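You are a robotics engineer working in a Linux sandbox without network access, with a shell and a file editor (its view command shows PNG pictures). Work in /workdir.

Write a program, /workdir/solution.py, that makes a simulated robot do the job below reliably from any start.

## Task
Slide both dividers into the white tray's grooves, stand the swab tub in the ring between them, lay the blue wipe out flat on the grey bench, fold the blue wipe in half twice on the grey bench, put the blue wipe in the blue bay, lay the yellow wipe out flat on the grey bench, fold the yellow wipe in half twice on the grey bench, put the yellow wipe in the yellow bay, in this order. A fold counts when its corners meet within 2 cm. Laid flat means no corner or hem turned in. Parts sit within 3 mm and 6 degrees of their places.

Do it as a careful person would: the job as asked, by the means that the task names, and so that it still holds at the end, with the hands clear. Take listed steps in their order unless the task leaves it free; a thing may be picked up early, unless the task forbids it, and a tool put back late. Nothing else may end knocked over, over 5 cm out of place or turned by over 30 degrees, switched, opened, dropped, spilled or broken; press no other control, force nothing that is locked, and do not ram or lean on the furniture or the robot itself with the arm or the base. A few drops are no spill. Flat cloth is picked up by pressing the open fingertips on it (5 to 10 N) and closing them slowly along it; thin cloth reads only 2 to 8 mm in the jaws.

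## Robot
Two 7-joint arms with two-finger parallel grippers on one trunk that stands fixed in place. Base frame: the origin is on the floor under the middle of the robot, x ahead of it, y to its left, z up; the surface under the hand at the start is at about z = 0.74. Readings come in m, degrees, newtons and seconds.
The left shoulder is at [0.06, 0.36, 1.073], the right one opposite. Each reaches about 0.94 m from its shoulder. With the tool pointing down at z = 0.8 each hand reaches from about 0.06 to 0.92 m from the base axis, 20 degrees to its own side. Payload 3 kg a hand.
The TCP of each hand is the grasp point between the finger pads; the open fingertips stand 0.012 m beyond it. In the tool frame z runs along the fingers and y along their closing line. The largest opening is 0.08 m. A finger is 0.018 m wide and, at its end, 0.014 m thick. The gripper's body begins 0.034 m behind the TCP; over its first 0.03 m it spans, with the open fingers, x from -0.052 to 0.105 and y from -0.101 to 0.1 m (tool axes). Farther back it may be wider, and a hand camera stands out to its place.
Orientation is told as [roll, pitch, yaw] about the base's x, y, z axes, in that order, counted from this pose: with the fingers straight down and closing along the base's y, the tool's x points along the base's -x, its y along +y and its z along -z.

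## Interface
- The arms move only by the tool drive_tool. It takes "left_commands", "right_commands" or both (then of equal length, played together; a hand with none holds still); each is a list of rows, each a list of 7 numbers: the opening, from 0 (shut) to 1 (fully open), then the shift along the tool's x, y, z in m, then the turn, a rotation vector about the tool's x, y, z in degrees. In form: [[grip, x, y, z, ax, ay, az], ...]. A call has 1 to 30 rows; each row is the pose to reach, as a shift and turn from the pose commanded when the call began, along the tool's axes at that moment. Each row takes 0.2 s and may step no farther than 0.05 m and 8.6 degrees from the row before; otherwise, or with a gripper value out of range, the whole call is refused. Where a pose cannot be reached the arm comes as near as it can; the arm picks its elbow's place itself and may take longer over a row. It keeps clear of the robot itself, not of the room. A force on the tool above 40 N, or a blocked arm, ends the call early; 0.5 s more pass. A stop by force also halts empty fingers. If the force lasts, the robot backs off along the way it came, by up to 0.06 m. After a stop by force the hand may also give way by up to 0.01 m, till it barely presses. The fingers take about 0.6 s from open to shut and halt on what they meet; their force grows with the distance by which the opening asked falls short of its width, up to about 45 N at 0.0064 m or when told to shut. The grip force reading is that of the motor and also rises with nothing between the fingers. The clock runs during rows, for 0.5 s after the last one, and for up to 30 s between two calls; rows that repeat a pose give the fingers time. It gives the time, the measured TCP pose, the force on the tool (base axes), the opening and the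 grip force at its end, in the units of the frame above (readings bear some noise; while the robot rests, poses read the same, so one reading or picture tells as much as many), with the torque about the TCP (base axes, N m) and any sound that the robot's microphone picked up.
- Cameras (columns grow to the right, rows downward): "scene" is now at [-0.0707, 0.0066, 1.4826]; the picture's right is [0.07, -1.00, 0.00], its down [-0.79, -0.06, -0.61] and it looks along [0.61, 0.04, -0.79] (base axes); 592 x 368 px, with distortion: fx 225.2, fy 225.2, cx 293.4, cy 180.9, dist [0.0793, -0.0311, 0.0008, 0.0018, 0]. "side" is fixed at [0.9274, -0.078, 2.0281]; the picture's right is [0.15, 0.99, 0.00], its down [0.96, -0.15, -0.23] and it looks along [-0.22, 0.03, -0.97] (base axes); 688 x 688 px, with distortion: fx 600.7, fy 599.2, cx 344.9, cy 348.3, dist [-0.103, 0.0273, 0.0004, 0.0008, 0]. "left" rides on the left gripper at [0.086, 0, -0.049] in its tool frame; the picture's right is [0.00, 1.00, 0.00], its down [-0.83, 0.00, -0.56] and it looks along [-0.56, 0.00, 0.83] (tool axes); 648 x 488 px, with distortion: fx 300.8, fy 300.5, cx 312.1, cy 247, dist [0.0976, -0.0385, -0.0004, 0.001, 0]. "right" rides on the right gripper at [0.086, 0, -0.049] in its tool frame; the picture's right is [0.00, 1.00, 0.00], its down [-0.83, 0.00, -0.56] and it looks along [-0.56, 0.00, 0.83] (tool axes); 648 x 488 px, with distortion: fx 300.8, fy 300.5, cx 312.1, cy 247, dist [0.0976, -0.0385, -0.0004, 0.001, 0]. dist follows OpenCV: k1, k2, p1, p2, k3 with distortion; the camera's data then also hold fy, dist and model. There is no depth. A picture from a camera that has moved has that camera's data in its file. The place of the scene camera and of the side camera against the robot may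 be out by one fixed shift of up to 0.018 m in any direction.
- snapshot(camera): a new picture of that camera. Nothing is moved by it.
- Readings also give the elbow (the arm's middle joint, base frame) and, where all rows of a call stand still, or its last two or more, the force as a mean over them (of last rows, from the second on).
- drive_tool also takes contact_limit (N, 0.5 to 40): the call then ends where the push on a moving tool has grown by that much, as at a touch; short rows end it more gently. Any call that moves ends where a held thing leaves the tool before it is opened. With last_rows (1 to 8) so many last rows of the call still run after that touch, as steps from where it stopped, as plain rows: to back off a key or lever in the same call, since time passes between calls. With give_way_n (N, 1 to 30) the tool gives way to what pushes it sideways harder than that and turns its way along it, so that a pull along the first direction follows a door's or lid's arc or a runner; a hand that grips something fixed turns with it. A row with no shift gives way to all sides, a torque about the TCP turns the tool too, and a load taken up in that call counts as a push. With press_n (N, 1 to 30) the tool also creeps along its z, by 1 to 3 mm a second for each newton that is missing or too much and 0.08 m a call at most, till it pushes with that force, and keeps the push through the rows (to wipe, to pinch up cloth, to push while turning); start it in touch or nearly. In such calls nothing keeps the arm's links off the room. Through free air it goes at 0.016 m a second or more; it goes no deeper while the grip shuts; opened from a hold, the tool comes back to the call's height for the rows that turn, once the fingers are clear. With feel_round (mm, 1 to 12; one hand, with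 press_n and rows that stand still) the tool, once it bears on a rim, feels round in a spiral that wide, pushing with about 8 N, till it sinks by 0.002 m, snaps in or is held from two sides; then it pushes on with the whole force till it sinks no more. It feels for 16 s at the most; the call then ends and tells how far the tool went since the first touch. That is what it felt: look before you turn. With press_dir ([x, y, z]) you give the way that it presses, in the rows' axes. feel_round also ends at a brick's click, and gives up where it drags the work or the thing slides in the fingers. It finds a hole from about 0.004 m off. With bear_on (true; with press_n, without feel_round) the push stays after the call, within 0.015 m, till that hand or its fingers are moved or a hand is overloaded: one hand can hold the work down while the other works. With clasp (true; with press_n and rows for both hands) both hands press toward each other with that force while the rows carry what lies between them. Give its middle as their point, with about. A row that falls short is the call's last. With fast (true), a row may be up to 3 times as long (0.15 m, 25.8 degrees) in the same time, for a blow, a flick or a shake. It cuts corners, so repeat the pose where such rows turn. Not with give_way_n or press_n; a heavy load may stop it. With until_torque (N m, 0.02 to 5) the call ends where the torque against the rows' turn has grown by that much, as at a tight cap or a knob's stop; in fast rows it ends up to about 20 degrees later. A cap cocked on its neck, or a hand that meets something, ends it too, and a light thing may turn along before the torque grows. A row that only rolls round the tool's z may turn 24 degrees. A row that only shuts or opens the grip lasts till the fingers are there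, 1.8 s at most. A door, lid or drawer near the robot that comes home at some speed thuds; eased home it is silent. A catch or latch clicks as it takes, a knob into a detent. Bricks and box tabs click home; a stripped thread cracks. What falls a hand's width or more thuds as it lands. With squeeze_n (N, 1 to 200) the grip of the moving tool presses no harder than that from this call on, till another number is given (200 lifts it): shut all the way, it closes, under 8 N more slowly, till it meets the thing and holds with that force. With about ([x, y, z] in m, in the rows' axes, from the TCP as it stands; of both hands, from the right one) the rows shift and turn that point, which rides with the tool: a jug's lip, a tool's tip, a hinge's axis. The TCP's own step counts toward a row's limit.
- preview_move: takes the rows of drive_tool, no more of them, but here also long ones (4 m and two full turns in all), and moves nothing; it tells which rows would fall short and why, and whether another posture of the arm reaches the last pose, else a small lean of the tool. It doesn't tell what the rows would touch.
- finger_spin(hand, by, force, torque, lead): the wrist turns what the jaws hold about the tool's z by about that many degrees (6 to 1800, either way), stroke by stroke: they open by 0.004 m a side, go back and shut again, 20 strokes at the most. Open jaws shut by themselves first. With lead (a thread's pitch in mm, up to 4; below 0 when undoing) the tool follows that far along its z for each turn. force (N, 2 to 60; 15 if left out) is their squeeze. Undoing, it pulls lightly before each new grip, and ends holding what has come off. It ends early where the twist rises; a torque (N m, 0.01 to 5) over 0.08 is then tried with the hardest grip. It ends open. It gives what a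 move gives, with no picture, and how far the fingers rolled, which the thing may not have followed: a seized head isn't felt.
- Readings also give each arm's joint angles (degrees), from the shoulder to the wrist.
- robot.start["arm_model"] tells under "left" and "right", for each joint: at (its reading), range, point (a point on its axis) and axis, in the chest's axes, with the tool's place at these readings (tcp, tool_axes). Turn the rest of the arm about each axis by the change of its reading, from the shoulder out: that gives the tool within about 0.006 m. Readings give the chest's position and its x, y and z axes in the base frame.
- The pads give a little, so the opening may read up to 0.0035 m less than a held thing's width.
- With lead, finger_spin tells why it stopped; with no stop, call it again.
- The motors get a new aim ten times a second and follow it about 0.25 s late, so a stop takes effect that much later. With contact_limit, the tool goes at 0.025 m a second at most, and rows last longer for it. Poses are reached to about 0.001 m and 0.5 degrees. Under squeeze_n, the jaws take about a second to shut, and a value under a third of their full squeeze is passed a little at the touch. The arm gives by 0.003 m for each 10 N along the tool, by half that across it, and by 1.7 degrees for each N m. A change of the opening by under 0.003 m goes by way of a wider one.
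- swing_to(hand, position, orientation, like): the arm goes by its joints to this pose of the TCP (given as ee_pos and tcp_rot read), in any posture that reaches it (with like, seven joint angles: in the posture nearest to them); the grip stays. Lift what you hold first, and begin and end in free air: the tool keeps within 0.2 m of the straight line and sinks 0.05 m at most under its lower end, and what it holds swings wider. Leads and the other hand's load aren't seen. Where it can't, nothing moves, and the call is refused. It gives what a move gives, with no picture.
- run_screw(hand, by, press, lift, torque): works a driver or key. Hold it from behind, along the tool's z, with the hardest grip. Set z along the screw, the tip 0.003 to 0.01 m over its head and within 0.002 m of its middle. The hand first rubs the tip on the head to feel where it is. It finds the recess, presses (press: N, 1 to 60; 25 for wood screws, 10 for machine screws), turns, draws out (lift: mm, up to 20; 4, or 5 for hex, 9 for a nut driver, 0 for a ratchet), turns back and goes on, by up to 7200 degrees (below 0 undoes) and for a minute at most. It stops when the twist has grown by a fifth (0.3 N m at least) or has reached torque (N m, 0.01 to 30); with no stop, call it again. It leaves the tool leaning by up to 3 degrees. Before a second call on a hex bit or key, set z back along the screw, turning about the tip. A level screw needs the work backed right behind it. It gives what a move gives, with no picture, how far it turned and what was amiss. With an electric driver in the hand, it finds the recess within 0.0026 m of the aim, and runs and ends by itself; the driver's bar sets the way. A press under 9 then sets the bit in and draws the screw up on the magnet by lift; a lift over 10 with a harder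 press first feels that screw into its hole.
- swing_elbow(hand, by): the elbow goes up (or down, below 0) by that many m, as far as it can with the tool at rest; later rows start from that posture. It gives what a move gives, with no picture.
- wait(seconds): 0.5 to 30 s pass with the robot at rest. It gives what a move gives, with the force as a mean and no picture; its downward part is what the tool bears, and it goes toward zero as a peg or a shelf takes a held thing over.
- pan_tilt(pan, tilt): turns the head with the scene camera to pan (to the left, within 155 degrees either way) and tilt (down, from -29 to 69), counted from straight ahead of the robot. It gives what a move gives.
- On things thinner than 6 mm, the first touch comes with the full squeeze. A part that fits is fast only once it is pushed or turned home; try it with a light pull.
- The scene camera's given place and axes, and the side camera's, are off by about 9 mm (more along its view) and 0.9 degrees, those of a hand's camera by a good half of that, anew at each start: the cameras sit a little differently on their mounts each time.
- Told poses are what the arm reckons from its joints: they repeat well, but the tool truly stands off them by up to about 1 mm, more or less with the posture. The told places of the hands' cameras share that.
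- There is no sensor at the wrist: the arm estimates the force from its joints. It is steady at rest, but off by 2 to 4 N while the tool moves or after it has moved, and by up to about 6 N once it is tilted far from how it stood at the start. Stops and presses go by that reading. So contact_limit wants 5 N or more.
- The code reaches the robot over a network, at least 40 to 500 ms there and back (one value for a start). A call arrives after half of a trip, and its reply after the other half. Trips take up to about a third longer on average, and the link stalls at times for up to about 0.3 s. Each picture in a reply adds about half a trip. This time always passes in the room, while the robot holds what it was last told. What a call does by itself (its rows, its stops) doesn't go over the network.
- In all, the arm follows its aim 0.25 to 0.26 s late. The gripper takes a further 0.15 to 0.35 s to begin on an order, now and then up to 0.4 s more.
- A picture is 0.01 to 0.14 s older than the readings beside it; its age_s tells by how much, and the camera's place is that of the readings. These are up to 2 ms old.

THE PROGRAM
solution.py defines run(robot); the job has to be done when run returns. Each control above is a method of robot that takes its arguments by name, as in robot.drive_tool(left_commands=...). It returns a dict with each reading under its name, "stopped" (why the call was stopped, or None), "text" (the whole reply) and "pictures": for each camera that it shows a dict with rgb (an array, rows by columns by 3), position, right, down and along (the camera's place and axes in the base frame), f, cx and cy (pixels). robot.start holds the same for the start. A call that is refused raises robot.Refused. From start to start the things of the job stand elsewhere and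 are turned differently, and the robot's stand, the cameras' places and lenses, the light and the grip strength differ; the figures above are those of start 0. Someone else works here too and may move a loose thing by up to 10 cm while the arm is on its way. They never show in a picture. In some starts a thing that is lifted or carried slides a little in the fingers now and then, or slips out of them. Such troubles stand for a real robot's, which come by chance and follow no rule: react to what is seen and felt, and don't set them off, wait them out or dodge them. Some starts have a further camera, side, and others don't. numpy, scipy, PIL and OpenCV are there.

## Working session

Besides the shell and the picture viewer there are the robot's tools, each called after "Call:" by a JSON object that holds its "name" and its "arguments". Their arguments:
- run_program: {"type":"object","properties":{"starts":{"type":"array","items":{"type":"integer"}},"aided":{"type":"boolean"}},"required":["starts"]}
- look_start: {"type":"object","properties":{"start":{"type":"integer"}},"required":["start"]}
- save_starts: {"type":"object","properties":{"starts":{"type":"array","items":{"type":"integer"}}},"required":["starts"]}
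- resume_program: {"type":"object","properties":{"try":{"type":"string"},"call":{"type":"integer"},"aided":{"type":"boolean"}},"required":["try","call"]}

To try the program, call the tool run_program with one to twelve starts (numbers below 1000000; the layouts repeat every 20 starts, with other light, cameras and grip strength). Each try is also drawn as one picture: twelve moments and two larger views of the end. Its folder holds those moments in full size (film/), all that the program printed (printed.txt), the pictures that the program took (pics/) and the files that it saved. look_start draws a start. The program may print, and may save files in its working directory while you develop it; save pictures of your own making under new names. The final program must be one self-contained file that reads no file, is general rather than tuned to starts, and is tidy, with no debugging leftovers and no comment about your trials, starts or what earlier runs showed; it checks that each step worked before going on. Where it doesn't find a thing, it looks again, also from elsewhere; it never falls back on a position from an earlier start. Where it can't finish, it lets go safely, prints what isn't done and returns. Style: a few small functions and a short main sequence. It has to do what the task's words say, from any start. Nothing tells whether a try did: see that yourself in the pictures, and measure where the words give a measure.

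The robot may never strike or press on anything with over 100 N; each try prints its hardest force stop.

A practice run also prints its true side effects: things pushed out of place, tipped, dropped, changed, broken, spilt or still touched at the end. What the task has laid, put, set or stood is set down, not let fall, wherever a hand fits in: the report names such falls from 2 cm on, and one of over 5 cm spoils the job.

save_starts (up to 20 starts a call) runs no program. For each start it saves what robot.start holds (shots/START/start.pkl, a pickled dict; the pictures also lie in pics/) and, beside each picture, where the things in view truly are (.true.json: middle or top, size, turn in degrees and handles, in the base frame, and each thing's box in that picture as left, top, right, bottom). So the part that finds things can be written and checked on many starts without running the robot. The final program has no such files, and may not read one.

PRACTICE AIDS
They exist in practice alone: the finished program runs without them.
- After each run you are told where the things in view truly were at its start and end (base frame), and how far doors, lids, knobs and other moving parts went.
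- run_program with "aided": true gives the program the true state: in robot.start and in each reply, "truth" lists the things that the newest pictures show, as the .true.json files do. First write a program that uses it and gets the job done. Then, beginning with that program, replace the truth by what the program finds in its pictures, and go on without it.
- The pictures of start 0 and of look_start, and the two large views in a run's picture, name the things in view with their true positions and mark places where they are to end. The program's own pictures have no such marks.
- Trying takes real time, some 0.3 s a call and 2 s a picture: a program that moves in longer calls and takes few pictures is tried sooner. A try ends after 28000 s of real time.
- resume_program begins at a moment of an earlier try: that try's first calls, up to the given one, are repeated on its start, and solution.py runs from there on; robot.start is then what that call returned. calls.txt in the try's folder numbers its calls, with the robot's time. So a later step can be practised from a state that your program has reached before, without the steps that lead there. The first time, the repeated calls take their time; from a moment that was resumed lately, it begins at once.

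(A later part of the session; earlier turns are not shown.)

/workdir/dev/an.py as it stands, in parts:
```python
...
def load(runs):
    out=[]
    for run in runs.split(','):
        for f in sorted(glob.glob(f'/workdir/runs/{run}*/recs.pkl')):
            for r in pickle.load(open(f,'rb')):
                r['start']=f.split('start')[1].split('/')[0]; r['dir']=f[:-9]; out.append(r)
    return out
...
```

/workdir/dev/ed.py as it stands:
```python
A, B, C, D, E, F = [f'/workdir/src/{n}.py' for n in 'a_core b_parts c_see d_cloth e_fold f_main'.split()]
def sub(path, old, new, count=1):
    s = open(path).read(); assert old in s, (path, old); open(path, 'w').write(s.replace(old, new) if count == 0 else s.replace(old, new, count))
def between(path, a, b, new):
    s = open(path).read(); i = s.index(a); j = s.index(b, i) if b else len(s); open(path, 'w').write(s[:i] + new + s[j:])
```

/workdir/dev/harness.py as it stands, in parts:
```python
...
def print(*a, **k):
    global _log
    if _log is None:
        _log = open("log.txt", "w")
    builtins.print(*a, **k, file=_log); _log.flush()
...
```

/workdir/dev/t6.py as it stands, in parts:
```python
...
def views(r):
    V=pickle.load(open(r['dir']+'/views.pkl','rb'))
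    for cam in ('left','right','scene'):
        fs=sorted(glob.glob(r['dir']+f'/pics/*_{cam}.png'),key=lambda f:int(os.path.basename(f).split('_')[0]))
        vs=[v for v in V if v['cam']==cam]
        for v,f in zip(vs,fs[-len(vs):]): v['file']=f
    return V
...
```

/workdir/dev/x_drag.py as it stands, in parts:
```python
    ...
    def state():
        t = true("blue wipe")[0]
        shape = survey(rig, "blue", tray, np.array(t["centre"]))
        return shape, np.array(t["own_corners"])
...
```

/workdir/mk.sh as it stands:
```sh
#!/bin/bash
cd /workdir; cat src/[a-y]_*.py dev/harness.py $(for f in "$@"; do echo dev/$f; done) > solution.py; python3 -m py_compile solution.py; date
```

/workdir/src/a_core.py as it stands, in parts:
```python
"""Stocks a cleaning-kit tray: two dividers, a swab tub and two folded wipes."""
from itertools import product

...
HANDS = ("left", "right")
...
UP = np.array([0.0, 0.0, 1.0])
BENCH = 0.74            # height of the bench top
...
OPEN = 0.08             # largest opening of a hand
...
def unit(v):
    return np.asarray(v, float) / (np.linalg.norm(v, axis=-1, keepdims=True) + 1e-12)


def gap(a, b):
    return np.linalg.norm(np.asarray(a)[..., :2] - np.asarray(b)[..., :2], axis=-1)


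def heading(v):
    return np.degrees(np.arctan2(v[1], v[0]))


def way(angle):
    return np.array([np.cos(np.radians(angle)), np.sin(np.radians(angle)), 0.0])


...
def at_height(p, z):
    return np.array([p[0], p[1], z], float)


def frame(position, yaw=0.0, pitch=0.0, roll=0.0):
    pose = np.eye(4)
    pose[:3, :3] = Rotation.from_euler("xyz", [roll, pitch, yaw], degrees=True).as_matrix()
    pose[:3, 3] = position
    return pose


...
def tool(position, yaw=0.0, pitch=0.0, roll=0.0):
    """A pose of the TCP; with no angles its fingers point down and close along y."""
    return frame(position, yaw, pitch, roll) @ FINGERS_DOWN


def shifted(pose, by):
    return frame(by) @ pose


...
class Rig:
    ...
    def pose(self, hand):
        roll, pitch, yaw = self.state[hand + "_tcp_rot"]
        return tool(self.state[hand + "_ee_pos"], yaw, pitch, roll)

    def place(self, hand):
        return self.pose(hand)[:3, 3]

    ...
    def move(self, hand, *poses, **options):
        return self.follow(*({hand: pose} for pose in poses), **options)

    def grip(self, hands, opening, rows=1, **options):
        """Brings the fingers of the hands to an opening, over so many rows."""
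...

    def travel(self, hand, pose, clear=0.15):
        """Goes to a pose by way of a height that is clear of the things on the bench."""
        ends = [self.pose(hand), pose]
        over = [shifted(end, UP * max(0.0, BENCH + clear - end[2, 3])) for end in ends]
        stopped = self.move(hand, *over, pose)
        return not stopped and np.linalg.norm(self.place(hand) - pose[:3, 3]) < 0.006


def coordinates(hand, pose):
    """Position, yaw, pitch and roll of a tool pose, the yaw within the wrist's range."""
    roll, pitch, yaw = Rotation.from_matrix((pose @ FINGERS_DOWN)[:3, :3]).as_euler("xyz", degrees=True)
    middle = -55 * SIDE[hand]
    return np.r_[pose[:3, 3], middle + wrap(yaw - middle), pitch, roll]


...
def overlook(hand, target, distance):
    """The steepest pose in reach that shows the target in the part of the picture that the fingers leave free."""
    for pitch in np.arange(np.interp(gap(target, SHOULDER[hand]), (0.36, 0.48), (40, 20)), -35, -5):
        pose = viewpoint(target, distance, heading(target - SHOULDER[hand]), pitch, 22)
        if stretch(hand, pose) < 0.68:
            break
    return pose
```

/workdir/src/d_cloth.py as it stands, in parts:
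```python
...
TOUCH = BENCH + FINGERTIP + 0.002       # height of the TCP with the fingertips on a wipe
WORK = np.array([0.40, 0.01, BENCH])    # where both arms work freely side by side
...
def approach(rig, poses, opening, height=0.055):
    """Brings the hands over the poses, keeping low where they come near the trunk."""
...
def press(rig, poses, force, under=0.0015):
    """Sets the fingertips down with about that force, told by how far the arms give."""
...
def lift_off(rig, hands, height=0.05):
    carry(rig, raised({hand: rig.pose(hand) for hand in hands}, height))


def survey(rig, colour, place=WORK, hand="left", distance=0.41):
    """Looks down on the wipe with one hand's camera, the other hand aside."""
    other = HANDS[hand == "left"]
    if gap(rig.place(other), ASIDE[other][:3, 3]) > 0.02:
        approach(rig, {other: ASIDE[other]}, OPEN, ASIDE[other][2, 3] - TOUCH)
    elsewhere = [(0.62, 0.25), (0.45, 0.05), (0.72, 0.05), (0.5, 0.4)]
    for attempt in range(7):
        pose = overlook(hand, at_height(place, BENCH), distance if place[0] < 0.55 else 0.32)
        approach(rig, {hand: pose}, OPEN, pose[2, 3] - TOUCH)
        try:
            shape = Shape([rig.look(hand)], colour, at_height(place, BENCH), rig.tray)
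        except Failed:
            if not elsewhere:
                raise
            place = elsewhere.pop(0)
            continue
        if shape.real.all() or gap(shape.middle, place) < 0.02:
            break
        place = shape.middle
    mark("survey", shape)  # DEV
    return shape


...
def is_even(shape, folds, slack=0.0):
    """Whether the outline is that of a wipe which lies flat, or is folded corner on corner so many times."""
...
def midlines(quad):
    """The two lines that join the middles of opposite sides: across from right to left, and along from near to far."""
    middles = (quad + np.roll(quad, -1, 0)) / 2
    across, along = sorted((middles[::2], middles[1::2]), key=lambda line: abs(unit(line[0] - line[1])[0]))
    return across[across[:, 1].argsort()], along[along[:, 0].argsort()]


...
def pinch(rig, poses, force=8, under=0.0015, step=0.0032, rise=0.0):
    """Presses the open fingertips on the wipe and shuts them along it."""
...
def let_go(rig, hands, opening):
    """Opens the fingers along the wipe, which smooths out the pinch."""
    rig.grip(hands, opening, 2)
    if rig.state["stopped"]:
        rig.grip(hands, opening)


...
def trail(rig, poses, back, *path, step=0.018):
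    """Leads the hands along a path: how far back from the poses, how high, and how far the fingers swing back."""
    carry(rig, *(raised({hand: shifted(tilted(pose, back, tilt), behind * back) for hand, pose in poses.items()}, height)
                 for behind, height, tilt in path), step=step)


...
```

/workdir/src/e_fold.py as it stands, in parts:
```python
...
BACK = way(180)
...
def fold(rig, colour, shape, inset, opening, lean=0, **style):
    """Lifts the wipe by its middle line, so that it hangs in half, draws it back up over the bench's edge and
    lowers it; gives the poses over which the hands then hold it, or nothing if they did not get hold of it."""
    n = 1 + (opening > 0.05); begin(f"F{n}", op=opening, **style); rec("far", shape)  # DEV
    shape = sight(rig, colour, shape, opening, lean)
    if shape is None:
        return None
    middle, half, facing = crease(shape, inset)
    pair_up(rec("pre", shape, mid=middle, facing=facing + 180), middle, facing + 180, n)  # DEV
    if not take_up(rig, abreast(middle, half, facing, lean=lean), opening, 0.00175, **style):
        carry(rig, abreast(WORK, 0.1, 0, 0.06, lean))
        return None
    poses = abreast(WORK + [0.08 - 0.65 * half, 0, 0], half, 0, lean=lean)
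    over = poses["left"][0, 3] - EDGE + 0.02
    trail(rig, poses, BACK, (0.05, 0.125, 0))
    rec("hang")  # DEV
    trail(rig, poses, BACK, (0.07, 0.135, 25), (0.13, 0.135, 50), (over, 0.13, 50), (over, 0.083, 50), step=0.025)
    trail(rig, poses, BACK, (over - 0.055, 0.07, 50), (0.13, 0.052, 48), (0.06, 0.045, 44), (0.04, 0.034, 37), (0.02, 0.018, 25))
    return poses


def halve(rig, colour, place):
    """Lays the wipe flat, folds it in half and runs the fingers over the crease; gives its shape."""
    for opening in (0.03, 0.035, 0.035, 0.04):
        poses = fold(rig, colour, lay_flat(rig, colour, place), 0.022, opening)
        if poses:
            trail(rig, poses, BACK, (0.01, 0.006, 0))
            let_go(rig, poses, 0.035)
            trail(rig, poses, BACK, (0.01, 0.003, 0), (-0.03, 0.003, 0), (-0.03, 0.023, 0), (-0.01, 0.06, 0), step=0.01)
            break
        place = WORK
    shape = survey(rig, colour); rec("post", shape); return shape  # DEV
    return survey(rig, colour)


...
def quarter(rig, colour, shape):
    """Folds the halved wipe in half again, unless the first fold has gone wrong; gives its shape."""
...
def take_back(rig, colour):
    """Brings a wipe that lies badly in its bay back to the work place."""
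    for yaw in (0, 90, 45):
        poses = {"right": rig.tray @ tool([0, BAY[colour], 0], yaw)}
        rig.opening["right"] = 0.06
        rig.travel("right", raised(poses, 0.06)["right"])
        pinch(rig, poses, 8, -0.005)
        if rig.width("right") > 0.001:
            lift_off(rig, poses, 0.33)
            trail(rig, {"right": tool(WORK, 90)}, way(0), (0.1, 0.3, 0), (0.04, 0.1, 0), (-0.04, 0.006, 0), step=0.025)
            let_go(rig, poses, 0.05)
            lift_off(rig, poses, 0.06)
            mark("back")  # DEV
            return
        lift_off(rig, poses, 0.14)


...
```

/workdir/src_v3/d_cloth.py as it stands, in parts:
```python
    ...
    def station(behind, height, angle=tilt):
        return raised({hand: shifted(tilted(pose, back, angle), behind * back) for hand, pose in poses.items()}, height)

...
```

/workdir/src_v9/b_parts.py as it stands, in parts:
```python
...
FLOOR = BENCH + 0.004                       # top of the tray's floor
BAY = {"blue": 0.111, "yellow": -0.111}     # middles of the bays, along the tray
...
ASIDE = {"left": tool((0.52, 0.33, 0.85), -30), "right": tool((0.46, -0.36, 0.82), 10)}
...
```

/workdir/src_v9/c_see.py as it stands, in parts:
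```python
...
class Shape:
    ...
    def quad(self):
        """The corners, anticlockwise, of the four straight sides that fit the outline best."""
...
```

```bash
cd /workdir; python3 - <<'E'
import re,glob,pickle
s=pickle.load(open('shots/0/start.pkl','rb'))
for h in ('left','right'):
    m=s['arm_model'][h]
    print(h, m.keys() if isinstance(m,dict) else type(m))
    print(m)
E
grep -n "^\[5[1-5][0-9]\]" runs/061_start160/log.txt | grep " l:" | sed 's/ r:\[.*j\[[^]]*\]//' | sed 's/F\[[^]]*\]//' | cut -c1-260; grep -h "out of reach" runs/061_start16[1235678]/log.txt | cut -c1-330
```

```text
left dict_keys(['at', 'range', 'point', 'axis', 'slides', 'tcp', 'tool_axes'])
{'at': [7.81, -1.18, 2.97, 131.46, 0.03, 49.71, 10.71], 'range': [[-164.0, 164.0], [-99.0, 99.0], [-164.0, 164.0], [6.0, 174.0], [-164.0, 164.0], [-33.0, 179.0], [-209.0, 119.0]], 'point': [[0.06, 0.36, 0.0], [0.06, 0.36, 0.0], [0.0536, 0.3609, 0.3159], [0.1346, 0.3455, 0.3176], [0.4748, 0.2809, 0.1323], [0.4748, 0.2809, 0.1323], [0.5613, 0.2646, 0.0253]], 'axis': [[0.0, 0.0, -1.0], [0.1359, 0.9907, 0.0], [0.0204, -0.0028, -0.9998], [0.1869, 0.9824, 0.0011], [-0.7495, 0.1419, 0.6466], [0.1866, 0.9824, 0.0006], [-0.0003, -0.0006, 1.0]], 'slides': [False, False, False, False, False, False, False], 'tcp': [0.5613, 0.2646, -0.0747], 'tool_axes': [[-1.0, 0.0007, -0.0003], [0.0007, 1.0, 0.0006], [0.0003, 0.0006, -1.0]]}
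right dict_keys(['at', 'range', 'point', 'axis', 'slides', 'tcp', 'tool_axes'])
{'at': [8.09, 0.15, 6.68, 127.75, -0.03, 52.11, 14.77], 'range': [[-164.0, 164.0], [-99.0, 99.0], [-164.0, 164.0], [6.0, 174.0], [-164.0, 164.0], [-33.0, 179.0], [-209.0, 119.0]], 'point': [[0.06, -0.36, 0.0], [0.06, -0.36, 0.0], [0.0608, -0.3599, 0.316], [0.1406, -0.3388, 0.3158], [0.4826, -0.2486, 0.145], [0.4826, -0.2486, 0.145], [0.5676, -0.2262, 0.0379]], 'axis': [[0.0, 0.0, 1.0], [-0.1407, 0.99, 0.0], [0.0027, 0.0004, 1.0], [-0.255, 0.9669, 0.0003], [0.7629, 0.2014, -0.6144], [-0.2553, 0.9669, -0.0001], [-0.0003, -0.0001, -1.0]], 'slides': [False, False, False, False, False, False, False], 'tcp': [0.5676, -0.2262, -0.0621], 'tool_axes': [[-1.0, -0.0003, 0.0003], [-0.0003, 1.0, -0.0001], [-0.0003, -0.0001, -1.0]]}
612:[511] t1128.2  l:[0.4363,0.061,0.7907][0.0,-8.6,-85.8]  w0.0021 ey0.45 j[146,-49,-119,136,-74,34,-1]
613:[512] t1131.3  l:[0.5311,0.058,1.0043][-0.2,-9.3,-90.0]  w0.0021 ey0.48 j[130,-46,-90,122,-46,60,-27]
614:[513] t1135.7  l:[0.3202,0.0575,0.7604][0.0,-8.9,-89.9]  w0.0021 ey0.44 j[149,-50,-121,146,-93,32,17]
615:[514] t1139.0  l:[0.3203,0.0576,0.7604][0.0,-8.9,-89.9]  w0.0399 ey0.44 j[149,-50,-121,146,-93,32,17]
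616:[515] t1140.7  l:[0.3198,0.0578,0.8136][0.1,-8.8,-89.9]  w0.0399 ey0.45 j[140,-44,-110,151,-81,33,10]
617:[516] t1142.4  l:[0.4,0.1078,0.8243][-0.1,-8.9,-90.0]  w0.0399 ey0.50 j[129,-46,-108,147,-73,35,-7]
620:[518] t1149.4  l:[0.4357,-0.0254,1.0747][0.0,19.8,-46.0]  w0.0801 ey0.34 j[161,-33,-100,100,-26,93,21]
623:[520] t1153.5  l:[0.34,0.0439,0.8086][-0.2,-9.1,-84.0]  w0.0322 ey0.42 j[147,-41,-115,147,-78,29,14]
624:[521] t1154.8  l:[0.3425,0.0436,0.7723][0.1,-9.0,-84.7]  w0.0322 ey0.42 j[151,-48,-121,144,-87,31,19]
625:[522] t1156.6  l:[0.3428,0.0442,0.7562][0.3,-9.0,-84.1]  w0.0322 ey0.44 j[149,-54,-120,143,-94,36,22]
626:[523] t1157.8  l:[0.3428,0.0443,0.7562][0.3,-9.1,-84.1]  w0.0322 ey0.44 j[149,-54,-120,143,-94,36,22]
627:[524] t1163.5  l:[0.3421,0.044,0.7562][0.1,-8.8,-84.0]  w0.0024 ey0.44 j[149,-54,-120,143,-93,36,21]
628:[525] t1164.8  l:[0.3421,0.044,0.7562][0.1,-8.8,-84.0]  w0.0024 ey0.44 j[149,-54,-120,143,-93,36,21]
630:[527] t1168.0  l:[0.3419,0.0446,0.7921][0.1,-9.2,-84.5]  w0.0021 ey0.45 j[144,-51,-114,146,-87,36,17]
631:[528] t1171.3  l:[0.5309,0.0603,1.0031][-0.3,-9.0,-89.8]  w0.0021 ey0.49 j[130,-51,-88,121,-51,63,-24]
632:[529] t1175.5  l:[0.3195,0.0608,0.7596][0.2,-8.8,-89.9]  w0.0021 ey0.45 j[146,-53,-120,147,-95,35,17]
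633:[530] t1182.2  l:[0.3198,0.0608,0.7598][0.2,-8.8,-89.9]  w0.0403 ey0.45 j[146,-53,-120,147,-95,35,17]
634:[531] t1183.8  l:[0.3199,0.0606,0.8142][0.1,-8.9,-89.9]  w0.0403 ey0.47 j[138,-47,-108,151,-83,36,10]
635:[532] t1185.8  l:[0.4007,0.1098,0.8241][-0.2,-9.0,-90.1]  w0.0403 ey0.51 j[127,-49,-107,147,-75,38,-7]
638:[534] t1193.2  l:[0.4343,-0.0246,1.0732][-0.1,19.9,-46.2]  w0.0801 ey0.35 j[160,-35,-98,100,-28,94,22]
641:[536] t1197.2  l:[0.3556,-0.0627,0.824][0.0,0.0,-113.3]  w0.0196 ey0.36 j[163,-55,-110,128,-70,55,-13]
642:[537] t1198.5  l:[0.3546,-0.0635,0.7717][-0.1,0.0,-113.2]  w0.0196 ey0.37 j[163,-69,-111,125,-83,61,-9]
643:[538] t1200.3  l:[0.3556,-0.0635,0.7547][-0.1,-0.1,-113.6]  w0.0196 ey0.37 j[163,-73,-112,124,-87,62,-9]
644:[539] t1201.5  l:[0.3554,-0.063,0.7548][-0.1,-0.1,-113.6]  w0.0196 ey0.38 j[163,-73,-112,124,-87,62,-9]
645:[540] t1208.4  l:[0.3624,0.0141,0.7549][-0.1,-0.2,3.3]  w0.0196 ey0.44 j[151,-69,-112,134,-90,59,105]
646:[541] t1210.4  l:[0.4598,0.014,0.7548][0.0,-0.2,3.3]  w0.0196 ey0.44 j[152,-71,-113,122,-85,60,92]
647:[542] t1212.7  l:[0.4603,0.014,0.8232][0.1,-0.3,3.3]  w0.0196 ey0.45 j[147,-66,-105,124,-78,65,90]
649:[543] t1215.7  l:[0.4349,-0.0259,1.0756][-0.3,19.8,-46.0]  w0.0798 ey0.37 j[160,-60,-83,97,-47,108,36]
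652:[545] t1219.2  l:[0.4344,-0.0308,0.8231][0.2,0.2,-77.8]  w0.0199 ey0.43 j[152,-76,-101,122,-84,73,14]
653:[546] t1220.5  l:[0.4352,-0.0321,0.7724][-0.1,0.0,-78.3]  w0.0199 ey0.42 j[154,-79,-106,120,-89,70,15]
654:[547] t1222.3  l:[0.4356,-0.0319,0.7542][0.0,0.0,-77.8]  w0.0199 ey0.42 j[155,-80,-108,119,-90,69,15]
655:[548] t1223.4  l:[0.4356,-0.0319,0.7542][0.0,0.0,-77.8]  w0.0199 ey0.42 j[155,-80,-108,119,-90,69,15]
656:[549] t1229.5  l:[0.4587,0.0095,0.754][0.0,0.2,-31.9]  w0.0199 ey0.45 j[149,-80,-108,121,-90,68,57]
657:[550] t1231.0  l:[0.4596,0.01,0.8224][0.0,0.0,-31.8]  w0.0199 ey0.46 j[146,-76,-101,124,-84,73,56]
659:[551] t1233.6  l:[0.4339,-0.0258,1.0751][-0.1,19.9,-46.1]  w0.0801 ey0.37 j[161,-63,-81,97,-50,110,38]
662:[553] t1237.2  l:[0.4008,-0.0447,0.8231][0.0,0.2,-101.8]  w0.07 ey0.43 j[153,-82,-98,124,-88,79,-4]
663:[554] t1238.5  l:[0.3998,-0.0443,0.7723][0.0,0.2,-101.6]  w0.07 ey0.42 j[155,-84,-104,122,-93,75,-3]
664:[555] t1240.2  l:[0.4012,-0.0446,0.7542][-0.2,-0.4,-102.1]  w0.07 ey0.42 j[155,-86,-106,121,-95,73,-4]
665:[556] t1241.4  l:[0.4013,-0.0446,0.7541][-0.2,-0.4,-102.0]  w0.07 ey0.42 j[155,-86,-106,121,-95,73,-4]
666:[557] t1244.2  l:[0.36,0.0065,0.754][-0.3,0.0,-175.8]  w0.07 ey0.46 j[148,-80,-108,133,-95,70,-74]
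667:[558] t1245.7  l:[0.3596,0.0079,0.8227][-0.3,0.2,-175.7]  w0.07 ey0.47 j[144,-76,-99,137,-87,74,-75]
668:[559] t1249.8  l:[0.3574,0.0532,0.809][0.1,-9.3,-86.2]  w0.0318 ey0.55 j[130,-79,-103,146,-96,64,10]
[322] t671.6  l:[0.3936,-0.1713,0.9317][-0.3,-16.4,-57.4] F[-0.1,-1.0,-1.0] w0.0798 ey0.27 j[7,28,51,119,-42,30,28]  !! left hand out of reach, approached as far as the arm can: row 14 (row 14: the arm would meet the other arm; short by 0.006 m and 0.0 degrees)
[277] t471.2  l:[0.3961,0.0533,0.7989][-0.3,-9.2,-85.3] F[0.7,-1.9,-1.3] w0.063 ey0.31 j[2,22,31,147,-26,8,-27] r:[0.4048,-0.0362,0.772][0.1,-9.0,94.9] F[0.6,-0.8,0.5] w0.063 ey-0.18 j[63,25,-14,139,53,15,-96]  !! left hand out of reach, approached as far as the arm can: row 1 (row 1: the arm would meet the other arm; short by 0
[360] t689.8  l:[0.3985,-0.1722,0.9298][0.2,-16.4,-57.2] F[-1.1,1.1,-0.6] w0.08 ey0.27 j[9,28,49,119,-41,30,28]  !! left hand out of reach, approached as far as the arm can: row 14 (row 14: the arm would meet the other arm; short by 0.015 m and 1.0 degrees)
[403] t756.6  l:[0.3965,0.0577,0.7985][0.1,-9.1,-85.5] F[1.5,0.0,0.2] w0.0629 ey0.30 j[6,21,28,148,-20,7,-32] r:[0.4038,-0.0384,0.7729][0.0,-9.1,94.4] F[-1.5,0.5,1.8] w0.0629 ey-0.18 j[66,25,-17,139,56,16,-98]  !! left hand out of reach, approached as far as the arm can: row 1 (row 1: the arm would meet the other arm; short by 0
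[211] t415.8  l:[0.3876,-0.1757,0.9174][0.0,-19.3,-57.5] F[-2.0,0.6,-0.8] w0.08 ey0.26 j[15,26,42,121,-42,23,30]  !! left hand out of reach, approached as far as the arm can: row 15 (row 15: the arm would meet the other arm; short by 0.032 m and 2.0 degrees)
[284] t538.2  l:[0.398,0.0577,0.7859][0.2,-9.1,-85.8] F[-0.6,-0.6,0.0] w0.0629 ey0.30 j[8,23,25,147,-25,6,-29] r:[0.4054,-0.037,0.7727][0.1,-9.4,94.4] F[0.4,-0.7,-1.6] w0.0627 ey-0.17 j[68,26,-19,138,58,17,-99]  !! left hand out of reach, approached as far as the arm can: row 1 (row 1: the arm would meet the other arm; short by 
[344] t693.0  l:[0.3867,-0.1696,0.9306][0.3,-16.4,-57.7] F[-0.9,1.0,0.7] w0.08 ey0.27 j[7,27,50,120,-42,30,29]  !! left hand out of reach, approached as far as the arm can: row 14 (row 14: the arm would meet the other arm; short by 0.017 m and 1.0 degrees)
[325] t603.6  l:[0.3978,0.0573,0.7858][0.1,-8.9,-85.1] F[-0.6,-0.9,-0.2] w0.0627 ey0.29 j[10,23,24,147,-21,6,-31] r:[0.4078,-0.0384,0.7725][-0.1,-8.9,95.1] F[0.1,0.0,2.3] w0.063 ey-0.18 j[66,26,-17,138,56,16,-98]  !! left hand out of reach, approached as far as the arm can: row 1 (row 1: the arm would meet the other arm; short b
[385] t759.5  l:[0.4018,-0.1747,0.9224][-0.1,-20.0,-57.1] F[-1.0,0.5,-0.2] w0.08 ey0.26 j[10,28,45,120,-45,24,31]  !! left hand out of reach, approached as far as the arm can: row 14 (row 14: the arm would meet the other arm; short by 0.008 m and 0.0 degrees)
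[333] t717.8  l:[0.3914,-0.1784,0.9208][0.2,-19.8,-57.7] F[-0.3,-1.6,1.1] w0.0799 ey0.26 j[11,28,45,120,-45,25,32]  !! left hand out of reach, approached as far as the arm can: row 14 (row 14: the arm would meet the other arm; short by 0.014 m and 1.0 degrees)
```

```bash
cd /workdir; cat > dev/jt.py <<'E'
import re,glob,sys,numpy as np
rows=[]
for d in sorted(sum([glob.glob(f'/workdir/runs/{r}_*') for r in sys.argv[1:]],[])):
    L=open(d+'/log.txt').read().split('\n'); out={'ls':[], 'ra':[], 'rs':[]}
    for l in L:
        for m in re.finditer(r'([lr]):\[([^]]*)\]\[([^]]*)\] F\[[^]]*\] w\S+ ey(\S+) j\[([^]]*)\]',l):
            p=np.array(eval(m[2])); j=eval(m[5])
            if m[1]=='l' and np.linalg.norm(p-[0.435,-0.025,1.075])<0.01: out['ls'].append(j[0])
            if m[1]=='r' and np.linalg.norm(p-[0.46,-0.36,0.82])<0.01: out['ra'].append(j[0])
    print(d[-12:], out['ls'][:60], '\n     R', out['ra'][:40])
E
python3 dev/jt.py 061 | sed 's/, / /g' | cut -c1-200; grep -n " l:" runs/061_start160/log.txt | sed 's/ r:\[.*j\[[^]]*\]//' | sed 's/F\[[^]]*\]//' | awk -F'j\\[' '{split($2,a,","); if (a[1]>45 && !s) {s=1; print p3; print p2; print p1} if (s && c++<8) print; p3=p2;p2=p1;p1=$0}' | cut -c1-200
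```

```text
061_start160 [37 16 -2 -2 0 -2 19 9 0 -2 -7 -9 -7 -9 -10 -10 -12 -10 13 18 27 35 42 65 74 78 110 112 162 161 160 160 161] 
     R [0 -9 -8 7 24 16 10 0 -6 -13 -21 -28 -34 -31 -32 -34 -11 8 0 -9]
061_start161 [33 28 36 36 52 36 -4 -3 -3 -1 21 10 -9 -11 -12 -11 -12 -11 -10 -11 -10 -7 -6 -3 21 10 -8 -8] 
     R [2 3 18 31 32 58 41 39 36 33 31 27 19 13 14 37 52 52]
061_start162 [31 34 22 30 39 34 21 19 -13 -15 -14 -9 -8 -13 -13 -11 -12 -13 -10 -12 -1 2 1 21 12] 
     R [13 35 43 51 50 74 45 41 41 36 36 33 28 53]
061_start163 [33 29 38 37 57 37 0 0 0 -1 19 10 -9 -9 -12 -12 -9 -9 -9 -10 -10 -11 -11 -11 -12 -9 -6 -7 -7 -3 -2 -3 17 9] 
     R [1 0 14 24 26 51 40 36 34 30 26 20 15 16 6 4 -6 -4 -4 -5 12]
061_start164 [33 37 23 1 -8 -11 -13 -10 -10 -9 -10 -8 -5 -5 -4] 
     R [4 -3 -10 -18 -26 -30 -34 -37 -39 -42 -43 -45 -49 -50 -52 -54]
061_start165 [30 25 22 23 23 22 13 11 23 13 -11 -3 -7 8 -5 -9 1 16 15 6 -13 -10 -9 -3 13 5] 
     R [30 34 59 71 63 58 56 53 77 62 63 83]
061_start166 [34 28 27 32 32 18 -5 -5 -4 -2 20 9 -11 -7 -10 -12 -12 -4 -6 -5 -9 -8 -6 -7 15 7 -9] 
     R [14 13 36 47 49 72 44 42 39 36 31 26 23 23 45 66]
061_start167 [37 44 64 75 61 74 82 67 71 28 16 -7 -5 -6 -4 18 9 -10 -2 -8 -8 -6 -5 -3 -3 -3 -4 -3 -4 16 8 -11 -11 -7 -9 -12 -11 -11 -1] 
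     R [9 11 31 42 42 68 42 41 41 37 31 36 60 68 65 55 52 77]
061_start168 [32 28 49 47 32 2 1 1 -2 18 9 -8 -10 -11 -10 -12 -8 16 8] 
     R [0 -1 15 30 31 58 42 38 37 33 31 57]
061_start169 [27 34 2 4 20 27 17 8 -3 18 9 6 3 3 -1 20 10 -9 -11 -7 15 7] 
     R [2 -8 -8 -7 8 24 24 47 38 33 59]
061_start170 [36 37 37 53 31 18 5 1 2 22 13 -10 -10 -14 -16 13 0 -1 -1 0 2 19 10 -12 -13 -15 -13 -13 -12 -14 -14] 
     R [1 21 34 60 45 40 40 40 41 68 69 65 58 56 54]
061_start171 [36 16 24 23 39 26 -1 -7 -5 -8 -10 -6 0 22 12 -10 -6 0 17 9 23] 
     R [2 1 14 36 32 28 27 53 59 59 81 56]
104:[80] t157.7  l:[0.6779,0.3435,0.7716][-0.3,0.0,-21.3]  w0.0147 ey0.38 j[-6,39,7,110,-9,31,-13]
105:[81] t159.4  l:[0.6792,0.3438,0.7545][0.3,0.1,-20.8]  w0.0147 ey0.38 j[-5,41,6,109,-9,29,-12]
106:[82] t160.6  l:[0.6788,0.3437,0.7546][0.3,0.1,-20.8]  w0.0147 ey0.38 j[-5,41,6,109,-9,29,-12]
107:[83] t167.5  l:[0.3561,-0.0127,0.7544][0.2,0.0,-20.7]  w0.0147 ey0.20 j[47,27,2,139,-6,13,35]
108:[84] t169.1  l:[0.3397,-0.0699,0.7544][0.1,0.0,-20.7]  w0.0147 ey0.17 j[53,30,3,132,-5,17,40]
109:[85] t170.7  l:[0.3397,-0.0692,0.8223][-0.1,0.0,-20.8]  w0.0147 ey0.21 j[51,20,5,134,-4,25,39]
111:[86] t174.0  l:[0.4342,-0.0263,1.0741][0.1,19.8,-45.9]  w0.0794 ey0.26 j[37,10,8,101,-1,87,1]
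114:[88] t178.2  l:[0.3648,0.0271,0.8241][0.3,-0.1,29.1]  w0.0203 ey0.25 j[47,13,0,146,0,20,77]
115:[89] t179.6  l:[0.365,0.0275,0.772][-0.2,0.1,29.0]  w0.0203 ey0.22 j[46,22,0,144,0,12,76]
116:[90] t181.3  l:[0.365,0.0263,0.7551][-0.2,0.0,29.0]  w0.0203 ey0.21 j[47,25,0,143,0,10,76]
117:[91] t182.6  l:[0.3651,0.0267,0.7552][-0.3,0.0,28.9]  w0.0203 ey0.21 j[47,25,0,143,0,10,76]
```

```bash
cd /workdir; cp -r src src_v10; cat > dev/x_post.py <<'E'

def experiment(rig):
    def sw(hand, pose, like):
        c = coordinates(hand, pose)
        try:
            rig.state = rig.robot.swing_to(hand=hand, position=c[:3].tolist(), orientation=c[:2:-1].tolist(), like=list(like))
        except rig.robot.Refused as e:
            print("REFUSED", e)
    def el(hand, by):
        try:
            rig.state = rig.robot.swing_elbow(hand=hand, by=by)
        except rig.robot.Refused as e:
            print("REFUSED", e)
    home = {h: rig.state[h + "_joint angles"] for h in HANDS}
    S = overlook("left", WORK, 0.41)
    approach(rig, {"right": ASIDE["right"]}, OPEN, 0.066)
    approach(rig, {"left": S}, OPEN, S[2, 3] - TOUCH)
    el("left", 0.2); el("left", 0.2); el("right", 0.2); el("right", 0.2)
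    sw("left", S, home["left"]); sw("left", S, home["left"])
    print("--- 1")
    sw("left", S, [110, 10, -60, 100, 0, 87, 0]); el("left", 0.2); sw("left", S, home["left"])
    print("--- 2")
    sw("left", S, [161, -33, -100, 100, -26, 93, 21]); el("left", 0.2); sw("left", S, home["left"])
    print("--- 3")
    sw("left", tool([0.2971, 0.0996, 0.86], -48.3, -4.7), [99, 29, -65, 142, -122, -32, 118])
    sw("left", S, home["left"])
    print("--- 4")
    H = shifted(ASIDE["right"], 0.1 * UP)
    rig.move("right", H)
    sw("right", H, [-54, 15, 48, 154, -25, 17, 4]); rig.move("right", ASIDE["right"]); el("right", 0.2)
    rig.move("right", H)
    sw("right", H, [80, 15, -80, 154, 25, 17, 4]); rig.move("right", ASIDE["right"]); el("right", 0.2)
E
./mk.sh x_post.py
```

```text
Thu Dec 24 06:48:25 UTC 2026
```

Call:
{"name": "run_program", "arguments": {"starts": [160], "aided": true}}

```text
start 160: the program ran to its end; ended at 55 s after 24 calls; force stops 0; side effects: none; picture: runs/066_start160/film.png
truly, at the start (base frame, m): red divider middle [0.792, -0.352, 0.774], turned -83.0 degrees; red divider middle [0.836, -0.346, 0.774], turned -83.0 degrees; swab tub middle [0.794, -0.056, 0.785], turned -125.0 degrees; blue wipe middle [0.674, 0.419, 0.758], its own corners [[0.61, 0.477, 0.741], [0.615, 0.39, 0.741], [0.664, 0.314, 0.741], [0.759, 0.481, 0.745]], 32% lying open; grey bench top [0.62, 0.052, 0.74], turned -90.0 degrees; blue bay top [0.64, -0.187, 0.744], turned 180.0 degrees; yellow wipe middle [0.702, 0.123, 0.755], its own corners [[0.743, 0.062, 0.741], [0.78, 0.173, 0.764], [0.65, 0.233, 0.741], [0.632, 0.016, 0.745]], 43% lying open; yellow bay top [0.64, -0.409, 0.744], turned 180.0 degrees; white tray middle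 [0.64, -0.298, 0.762], turned 180.0 degrees; black slotted rest middle [0.814, -0.349, 0.75], turned -83.0 degrees
truly, at the end (base frame, m): red divider middle [0.792, -0.352, 0.774], turned -83.0 degrees; red divider middle [0.836, -0.346, 0.774], turned -83.0 degrees; swab tub middle [0.794, -0.056, 0.785], turned -125.0 degrees; blue wipe middle [0.674, 0.419, 0.758], its own corners [[0.61, 0.477, 0.741], [0.615, 0.39, 0.741], [0.664, 0.314, 0.741], [0.759, 0.481, 0.745]], 32% lying open; grey bench top [0.62, 0.052, 0.74], turned -90.0 degrees; blue bay top [0.64, -0.187, 0.744], turned 180.0 degrees; yellow wipe middle [0.702, 0.123, 0.755], its own corners [[0.743, 0.062, 0.741], [0.78, 0.173, 0.764], [0.65, 0.233, 0.741], [0.632, 0.016, 0.745]], 43% lying open; yellow bay top [0.64, -0.409, 0.744], turned 180.0 degrees; white tray middle [0.64, -0.298, 0.762], turned 180.0 degrees; black slotted rest middle [0.814, -0.349, 0.75], turned -83.0 degrees
real 31 elbows [0.566, -0.3819]
```

```bash
cd /workdir; cat runs/066_*/log.txt | sed 's/F\[[^]]*\]//' | sed "s/'position.*'like'/like/" | cut -c1-330
```

```text
[1] t2.4  r:[0.4598,-0.3601,0.8202][0.2,0.1,10.0]  w0.0801 ey-0.36 j[3,8,-2,155,2,16,-11]
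[2] t4.9  l:[0.4343,-0.0256,1.074][0.2,20.1,-45.9]  w0.0801 ey0.27 j[26,11,21,101,-3,87,2]
[3] t6.1 swing_elbow{'hand': 'left', 'by': 0.2} l:[0.4345,-0.0254,1.0737][0.1,20.1,-45.8]  w0.0801 ey0.27 j[26,11,21,101,-3,87,2]  !! left hand out of reach, approached as far as the arm can: row 1
[4] t7.3 swing_elbow{'hand': 'left', 'by': 0.2} l:[0.4345,-0.0254,1.0737][0.1,20.1,-45.8]  w0.0801 ey0.27 j[26,11,21,101,-3,87,2]  !! left hand out of reach, approached as far as the arm can: row 1
[5] t8.5 swing_elbow{'hand': 'right', 'by': 0.2} r:[0.46,-0.3597,0.8195][0.0,0.2,9.8]  w0.0801 ey-0.36 j[3,8,-3,155,1,16,-10]  !! right hand out of reach, approached as far as the arm can: row 1
[6] t9.7 swing_elbow{'hand': 'right', 'by': 0.2} r:[0.46,-0.3597,0.8195][0.0,0.2,9.8]  w0.0801 ey-0.36 j[3,8,-3,155,1,16,-10]  !! right hand out of reach, approached as far as the arm can: row 1
[7] t11.3 swing_to{'hand': 'left', like: [10.7, 11.6, 5.1, 107.1, -1.2, 61.4, 16.3]} l:[0.4343,-0.0257,1.0737][0.0,20.1,-45.8]  w0.0801 ey0.27 j[33,11,13,101,-2,87,1]
[8] t12.5 swing_to{'hand': 'left', like: [10.7, 11.6, 5.1, 107.1, -1.2, 61.4, 16.3]} l:[0.4346,-0.0254,1.0737][0.1,20.1,-45.8]  w0.0801 ey0.27 j[33,11,13,101,-2,87,1]
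--- 1
[9] t15.5 swing_to{'hand': 'left', like: [110, 10, -60, 100, 0, 87, 0]} l:[0.4346,-0.0258,1.0744][-0.1,19.9,-46.0]  w0.0801 ey0.21 j[95,17,-55,101,11,88,-9]
[10] t17.1 swing_elbow{'hand': 'left', 'by': 0.2} l:[0.4351,-0.0255,1.0748][-0.1,19.9,-46.0]  w0.0801 ey0.23 j[81,13,-39,101,7,88,-5]  !! left hand out of reach, approached as far as the arm can: row 1
[11] t19.7 swing_to{'hand': 'left', like: [10.7, 11.6, 5.1, 107.1, -1.2, 61.4, 16.3]} l:[0.4346,-0.025,1.0748][0.1,19.8,-46.0]  w0.0801 ey0.27 j[35,10,10,101,-1,87,1]
--- 2
[12] t24.4 swing_to{'hand': 'left', like: [161, -33, -100, 100, -26, 93, 21]} l:[0.4346,-0.0256,1.0748][0.2,20.0,-45.7]  w0.0801 ey0.34 j[161,-34,-100,100,-27,94,21]
[13] t25.7 swing_elbow{'hand': 'left', 'by': 0.2} l:[0.4344,-0.026,1.0747][0.2,20.0,-45.7]  w0.0801 ey0.34 j[162,-31,-103,100,-24,93,20]  !! left hand out of reach, approached as far as the arm can: row 1
[14] t30.4 swing_to{'hand': 'left', like: [10.7, 11.6, 5.1, 107.1, -1.2, 61.4, 16.3]} l:[0.4349,-0.0255,1.0747][0.0,19.8,-46.1]  w0.0801 ey0.27 j[35,10,11,101,-1,87,1]
--- 3
[15] t34.5 swing_to{'hand': 'left', like: [99, 29, -65, 142, -122, -32, 118]} l:[0.2971,0.0995,0.8599][0.0,-4.7,-48.5]  w0.0801 ey0.57 j[121,-66,-91,160,-86,65,52]
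[16] t38.5 swing_to{'hand': 'left', like: [10.7, 11.6, 5.1, 107.1, -1.2, 61.4, 16.3]} l:[0.4348,-0.0251,1.0744][0.0,19.8,-45.7]  w0.0801 ey0.27 j[35,10,10,102,-1,87,1]
--- 4
[17] t40.1  r:[0.4594,-0.3605,0.9196][0.0,-0.1,10.3]  w0.0801 ey-0.36 j[3,-9,-3,155,-1,34,-9]
[18] t42.0 swing_to{'hand': 'right', like: [-54, 15, 48, 154, -25, 17, 4]} r:[0.4605,-0.36,0.9206][0.2,0.1,9.8]  w0.0801 ey-0.34 j[-21,-10,22,155,7,34,-15]
[19] t43.5  r:[0.4598,-0.3601,0.8197][0.0,0.0,10.3]  w0.0801 ey-0.38 j[-22,9,19,155,-10,16,-2]
[20] t44.8 swing_elbow{'hand': 'right', 'by': 0.2} r:[0.4598,-0.3605,0.8192][0.1,-0.1,10.3]  w0.0801 ey-0.38 j[-22,9,19,155,-10,16,-2]  !! right hand out of reach, approached as far as the arm can: row 1
[21] t46.2  r:[0.4603,-0.3586,0.9202][-0.3,-0.1,9.7]  w0.0801 ey-0.34 j[-21,-10,23,155,6,34,-14]
[22] t51.4 swing_to{'hand': 'right', like: [80, 15, -80, 154, 25, 17, 4]} r:[0.4605,-0.3597,0.9199][0.3,0.2,9.9]  w0.0801 ey-0.25 j[117,21,-113,153,31,39,-33]
[23] t53.4  r:[0.4604,-0.3607,0.8199][-0.4,-0.2,10.0]  w0.0801 ey-0.28 j[57,15,-50,153,35,19,-35]
[24] t54.9 swing_elbow{'hand': 'right', 'by': 0.2} r:[0.4599,-0.3605,0.8199][-0.5,-0.2,10.0]  w0.0801 ey-0.31 j[45,11,-40,155,24,17,-27]  !! right hand out of reach, approached as far as the arm can: row 1
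real 31 elbows [0.566, -0.3819]
```

```bash
cd /workdir/dev; sed -n '396,404p' ../runs/061_start166/log.txt | cut -c1-250; PYTHONPATH=. python3 - <<'E'
from ed import *
sub(D, '''def survey(rig, colour, place=WORK, hand="left", distance=0.41):
    """Looks down on the wipe with one hand's camera, the other hand aside."""
    other = HANDS[hand == "left"]
    if gap(rig.place(other), ASIDE[other][:3, 3]) > 0.02:
        approach(rig, {other: ASIDE[other]}, OPEN, ASIDE[other][2, 3] - TOUCH)
''', '''def station(rig, hand, pose):
    """Takes an empty hand to a pose; untwists the arm, high over the bench, if it has wound itself up."""
    approach(rig, {hand: pose}, OPEN, pose[2, 3] - TOUCH)
    if np.abs(rig.state[hand + "_joint angles"])[[2, 4]].max() > 38:
        high = pose if pose[2, 3] > 0.9 else shifted(pose, [0.1, 0, 0.12])
        rig.move(hand, high)
        rig.untwist(hand, high)
        rig.move(hand, pose)


def survey(rig, colour, place=WORK, hand="left", distance=0.41):
    """Looks down on the wipe with one hand's camera, the other hand aside."""
    other = HANDS[hand == "left"]
    if gap(rig.place(other), ASIDE[other][:3, 3]) > 0.02:
        station(rig, other, ASIDE[other])
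''')
sub(D, '''        pose = overlook(hand, at_height(place, BENCH), distance if place[0] < 0.55 else 0.32)
        approach(rig, {hand: pose}, OPEN, pose[2, 3] - TOUCH)
''', '''        station(rig, hand, overlook(hand, at_height(place, BENCH), distance if place[0] < 0.55 else 0.32))
''')
sub(A, '''    def travel(self, hand, pose, clear=0.15):''', '''    def untwist(self, hand, pose):
        """Swings the arm to a pose in the posture that it had at the start, if there is a way."""
        x, y, z, yaw, pitch, roll = coordinates(hand, pose).tolist()
        with suppress(self.robot.Refused):
            self.state = self.robot.swing_to(hand=hand, position=[x, y, z], orientation=[roll, pitch, yaw],
                                             like=list(self.robot.start[hand + "_joint angles"]))

    def travel(self, hand, pose, clear=0.15):''')
sub(A, "from itertools import product", "from contextlib import suppress\nfrom itertools import product")
sub(E, '''    for yaw in (0, 90, 45):
        poses = {"right": rig.tray @ tool([0, BAY[colour], 0], yaw)}''', '''    for ahead in (0, 0.02, -0.02):
        poses = {"right": rig.tray @ tool([ahead, BAY[colour], 0], -90 * np.sign(BAY[colour]))}''')
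sub(E, '''def halve(rig, colour, place):''', '''def nick(rig, shape, opening=0.03, inset=0.012, shut=0.0):
    """Pinches a short crease into the middle of the far hem, where the lower layer is to buckle in the second fold."""
    _, (near, far) = midlines(shape.quad())
    poses = {"left": tool(far - inset * unit(far - near), heading(far - near))}
    approach(rig, poses, opening)
    if shut:
        press(rig, poses, 8)
        rig.grip(poses, shut, 4)
    else:
        pinch(rig, poses)
    let_go(rig, poses, opening)
    lift_off(rig, poses)


def halve(rig, colour, place):''')
E
cat x_g.py; for d in ../runs/065_*; do python3 - $d <<'E'
import pickle,sys,numpy as np
from itertools import combinations
R=pickle.load(open(sys.argv[1]+'/recs.pkl','rb'))
print(sys.argv[1][-12:], [(r['kind'], r['far']['n'], round(r['t']), r['par'].get('op'), round(1000*max(np.linalg.norm(r['post']['C'][i]-r['post']['C'][j]) for i,j in combinations(range(4),2))) if 'post' in r and r['kind']=='F2' else '') for r in R])
E
done
```

```text
[323] t635.0  r:[0.5593,-0.3602,0.9292][-0.1,-0.1,0.3] F[-0.6,-1.1,-1.2] w0.0 ey-0.29 j[70,12,-70,136,18,40,-13]
done at 635.0
[324] t637.5  r:[0.6424,-0.4082,0.8145][0.0,0.0,-0.3] F[0.8,-0.1,-1.8] w0.0602 ey-0.25 j[38,40,-43,116,43,40,-32]
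[325] t638.7  r:[0.6464,-0.4075,0.7931][4.0,-1.0,0.1] F[0.7,-2.4,-1.4] w0.0602 ey-0.26 j[33,41,-38,115,47,39,-37]  !! stopped in row 2 (right hand): the force on the tool passed its limit at 40 N (the readings are from after the stop); the commanded 
[326] t640.7  r:[0.6424,-0.4089,0.7653][1.0,-0.4,-0.2] F[-2.6,-3.6,13.9] w0.0602 ey-0.25 j[33,45,-36,114,47,36,-36]
[327] t641.5  r:[0.6423,-0.4091,0.7663][0.5,-0.3,-0.3] F[-2.5,-3.8,6.7] w0.0602 ey-0.25 j[33,45,-37,114,47,36,-35]
[328] t645.9  r:[0.642,-0.4093,0.7664][0.4,-0.3,-0.4] F[-1.7,-2.0,9.5] w0.0 ey-0.25 j[33,44,-37,114,47,36,-35]
[329] t646.7  r:[0.6421,-0.4093,0.7664][0.4,-0.3,-0.4] F[-1.5,-2.1,8.7] w0.0 ey-0.25 j[33,44,-37,114,47,36,-35]
[330] t648.5  r:[0.6417,-0.4064,0.8907][-0.8,0.0,-0.4] F[0.5,-1.6,-1.7] w0.0 ey-0.26 j[45,31,-51,118,33,45,-26]

def script(rig, plan, rows):
    """plan: hand -> list of (fraction, width, rise)"""
    cmd = {}
    for hand, pts in plan.items():
        f, wd, z = np.transpose(pts)
        cmd[hand + "_commands"] = [row(np.interp(k / rows, f, wd), rig.pose(hand), shifted(rig.pose(hand), [0, 0.0002 * (k % 2), np.interp(k / rows, f, z)])) for k in range(1, rows + 1)]
        rig.opening[hand] = wd[-1]
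    rig.state = rig.robot.drive_tool(**cmd)
def now():
    return np.array(true(V["colour"] + " wipe")[0]["own_corners"])
def experiment(rig):
    V["colour"] = COL
    C = now(); far = C[:, 0].argsort(); facing = heading(C[far[2:]].sum(0) - C[far[:2]].sum(0))
    ends = [sorted(far[:2], key=lambda i: -C[i, 2]), sorted(far[2:], key=lambda i: C[i, 2])]
    o = ORDER or ends[0] + ends[1]
    mid = C.mean(0) - 0.061 * way(facing + 90); sign = np.array([-1, -1, 1, 1])
    L = lambda C: ((C[o] - mid) @ way(facing)) * sign
    L0 = L(C); note("L0", mm(L0))
    def tell(tag): note(tag, "w", [round(1000 * rig.width(h), 1) for h in HANDS], "g", mm(L0 - L(now())))
    poses = variant(rig, mid, facing, tell)
    tell("shut")
    if rig.place("right")[2] < TOUCH + 0.04: carry(rig, raised(poses, 0.04), step=0.012)
    back = way(180)
    trail(rig, poses, back, (0.02, 0.135, 0))
    C = now(); hand = list(poses)[0]
    note("hang", mm(rig.place(hand)[2] - 0.012 - C[o, 2]), "y", mm(C[o, 1] - rig.place(hand)[1]), "x", mm(C[o, 0] - rig.place(hand)[0]))
    for h in HANDS + ("scene",): rig.look(h)
065_start161 [('F1', 64, 112, 0.03, ''), ('F2', 93, 163, 0.068, 9), ('F1', 166, 309, 0.03, ''), ('F2', 195, 360, 0.072, 16)]
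065_start162 [('F1', 68, 109, 0.03, ''), ('F2', 97, 159, 0.068, 32), ('F1', 153, 256, 0.03, ''), ('F2', 182, 304, 0.072, 11)]
065_start163 [('F1', 58, 93, 0.03, ''), ('F2', 87, 141, 0.068, 7), ('F1', 143, 249, 0.03, ''), ('F2', 172, 296, 0.072, 21)]
065_start166 [('F1', 61, 96, 0.03, ''), ('F2', 90, 144, 0.072, 17), ('F1', 155, 263, 0.03, ''), ('F2', 184, 312, 0.068, 13)]
065_start167 [('F1', 67, 117, 0.03, ''), ('F1', 83, 146, 0.035, ''), ('F2', 112, 201, 0.072, 19), ('F1', 177, 324, 0.03, ''), ('F2', 206, 375, 0.068, 13)]
065_start168 [('F1', 55, 108, 0.03, ''), ('F2', 84, 163, 0.072, 13), ('F1', 149, 298, 0.03, ''), ('F2', 178, 359, 0.072, 10)]
065_start170 [('F1', 64, 115, 0.03, ''), ('F2', 93, 169, 0.072, 8), ('F1', 164, 304, 0.03, ''), ('F2', 193, 360, 0.068, 7)]
065_start171 [('F1', 59, 105, 0.03, ''), ('F2', 88, 160, 0.068, 20), ('F1', 167, 314, 0.03, ''), ('F2', 196, 374, 0.072, 10)]
065_start177 [('F1', 58, 116, 0.03, ''), ('F2', 87, 181, 0.072, 17), ('F1', 153, 323, 0.03, ''), ('F2', 182, 382, 0.072, 34)]Traceback (most recent call last):
  File "<stdin>", line 4, in <module>
KeyError: 'far'
Traceback (most recent call last):
  File "<stdin>", line 4, in <module>
KeyError: 'far'
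Traceback (most recent call last):
  File "<stdin>", line 4, in <module>
KeyError: 'far'
```

```bash
cd /workdir/dev; cat res.py | head -30; cat > mkres.py <<'E'
import pickle,sys,numpy as np
V=pickle.load(open(f'/workdir/runs/{sys.argv[1]}/views.pkl','rb'))
fix={v['cam']:np.array(v['fix']).tolist() for v in V if v['cam'] in('left','right')}
open('/workdir/dev/x_cal.py','w').write(f'''
def restore(rig):
    rig.fix.update({{k: np.array(v) for k, v in {fix}.items()}})
    rig.tray = frame([0.64, -0.298, FLOOR])
''')
E
python3 mkres.py 065_start163; cat > x_n.py <<'E'

def experiment(rig):
    restore(rig); colour = "blue"
    V["F2"] = lambda: (0.05, (0.017, 0.028), 0.004)
    shape = survey(rig, colour)
    nick(rig, shape)
    shape = survey(rig, colour); is_even(shape, 0)
    poses = fold(rig, colour, shape, 0.022, 0.03)
    trail(rig, poses, BACK, (0.01, 0.006, 0))
    let_go(rig, poses, 0.035)
    trail(rig, poses, BACK, (0.01, 0.003, 0), (-0.03, 0.003, 0), (-0.03, 0.023, 0), (-0.01, 0.06, 0), step=0.01)
    shape = quarter(rig, colour, survey(rig, colour))
E
sed -i 's/n = 1 + (opening > 0.05)/n = 1 + (lean > 0)/' ../src/e_fold.py; cd ..; ./mk.sh x_cal.py x_n.py
```

```text
import pickle,sys
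V=pickle.load(open(f'/workdir/runs/{sys.argv[1]}/views.pkl','rb'))
F={c:[v['fix'].tolist() for v in V if v['cam']==c][-1] for c in ('left','right')}
open('/workdir/dev/x_fix.py','w').write(f"\ndef resumed(rig):\n    rig.fix.update({{k: np.array(v) for k, v in {F}.items()}})\n    return frame([0.64, -0.298, 0.744])\n")
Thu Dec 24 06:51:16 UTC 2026
```

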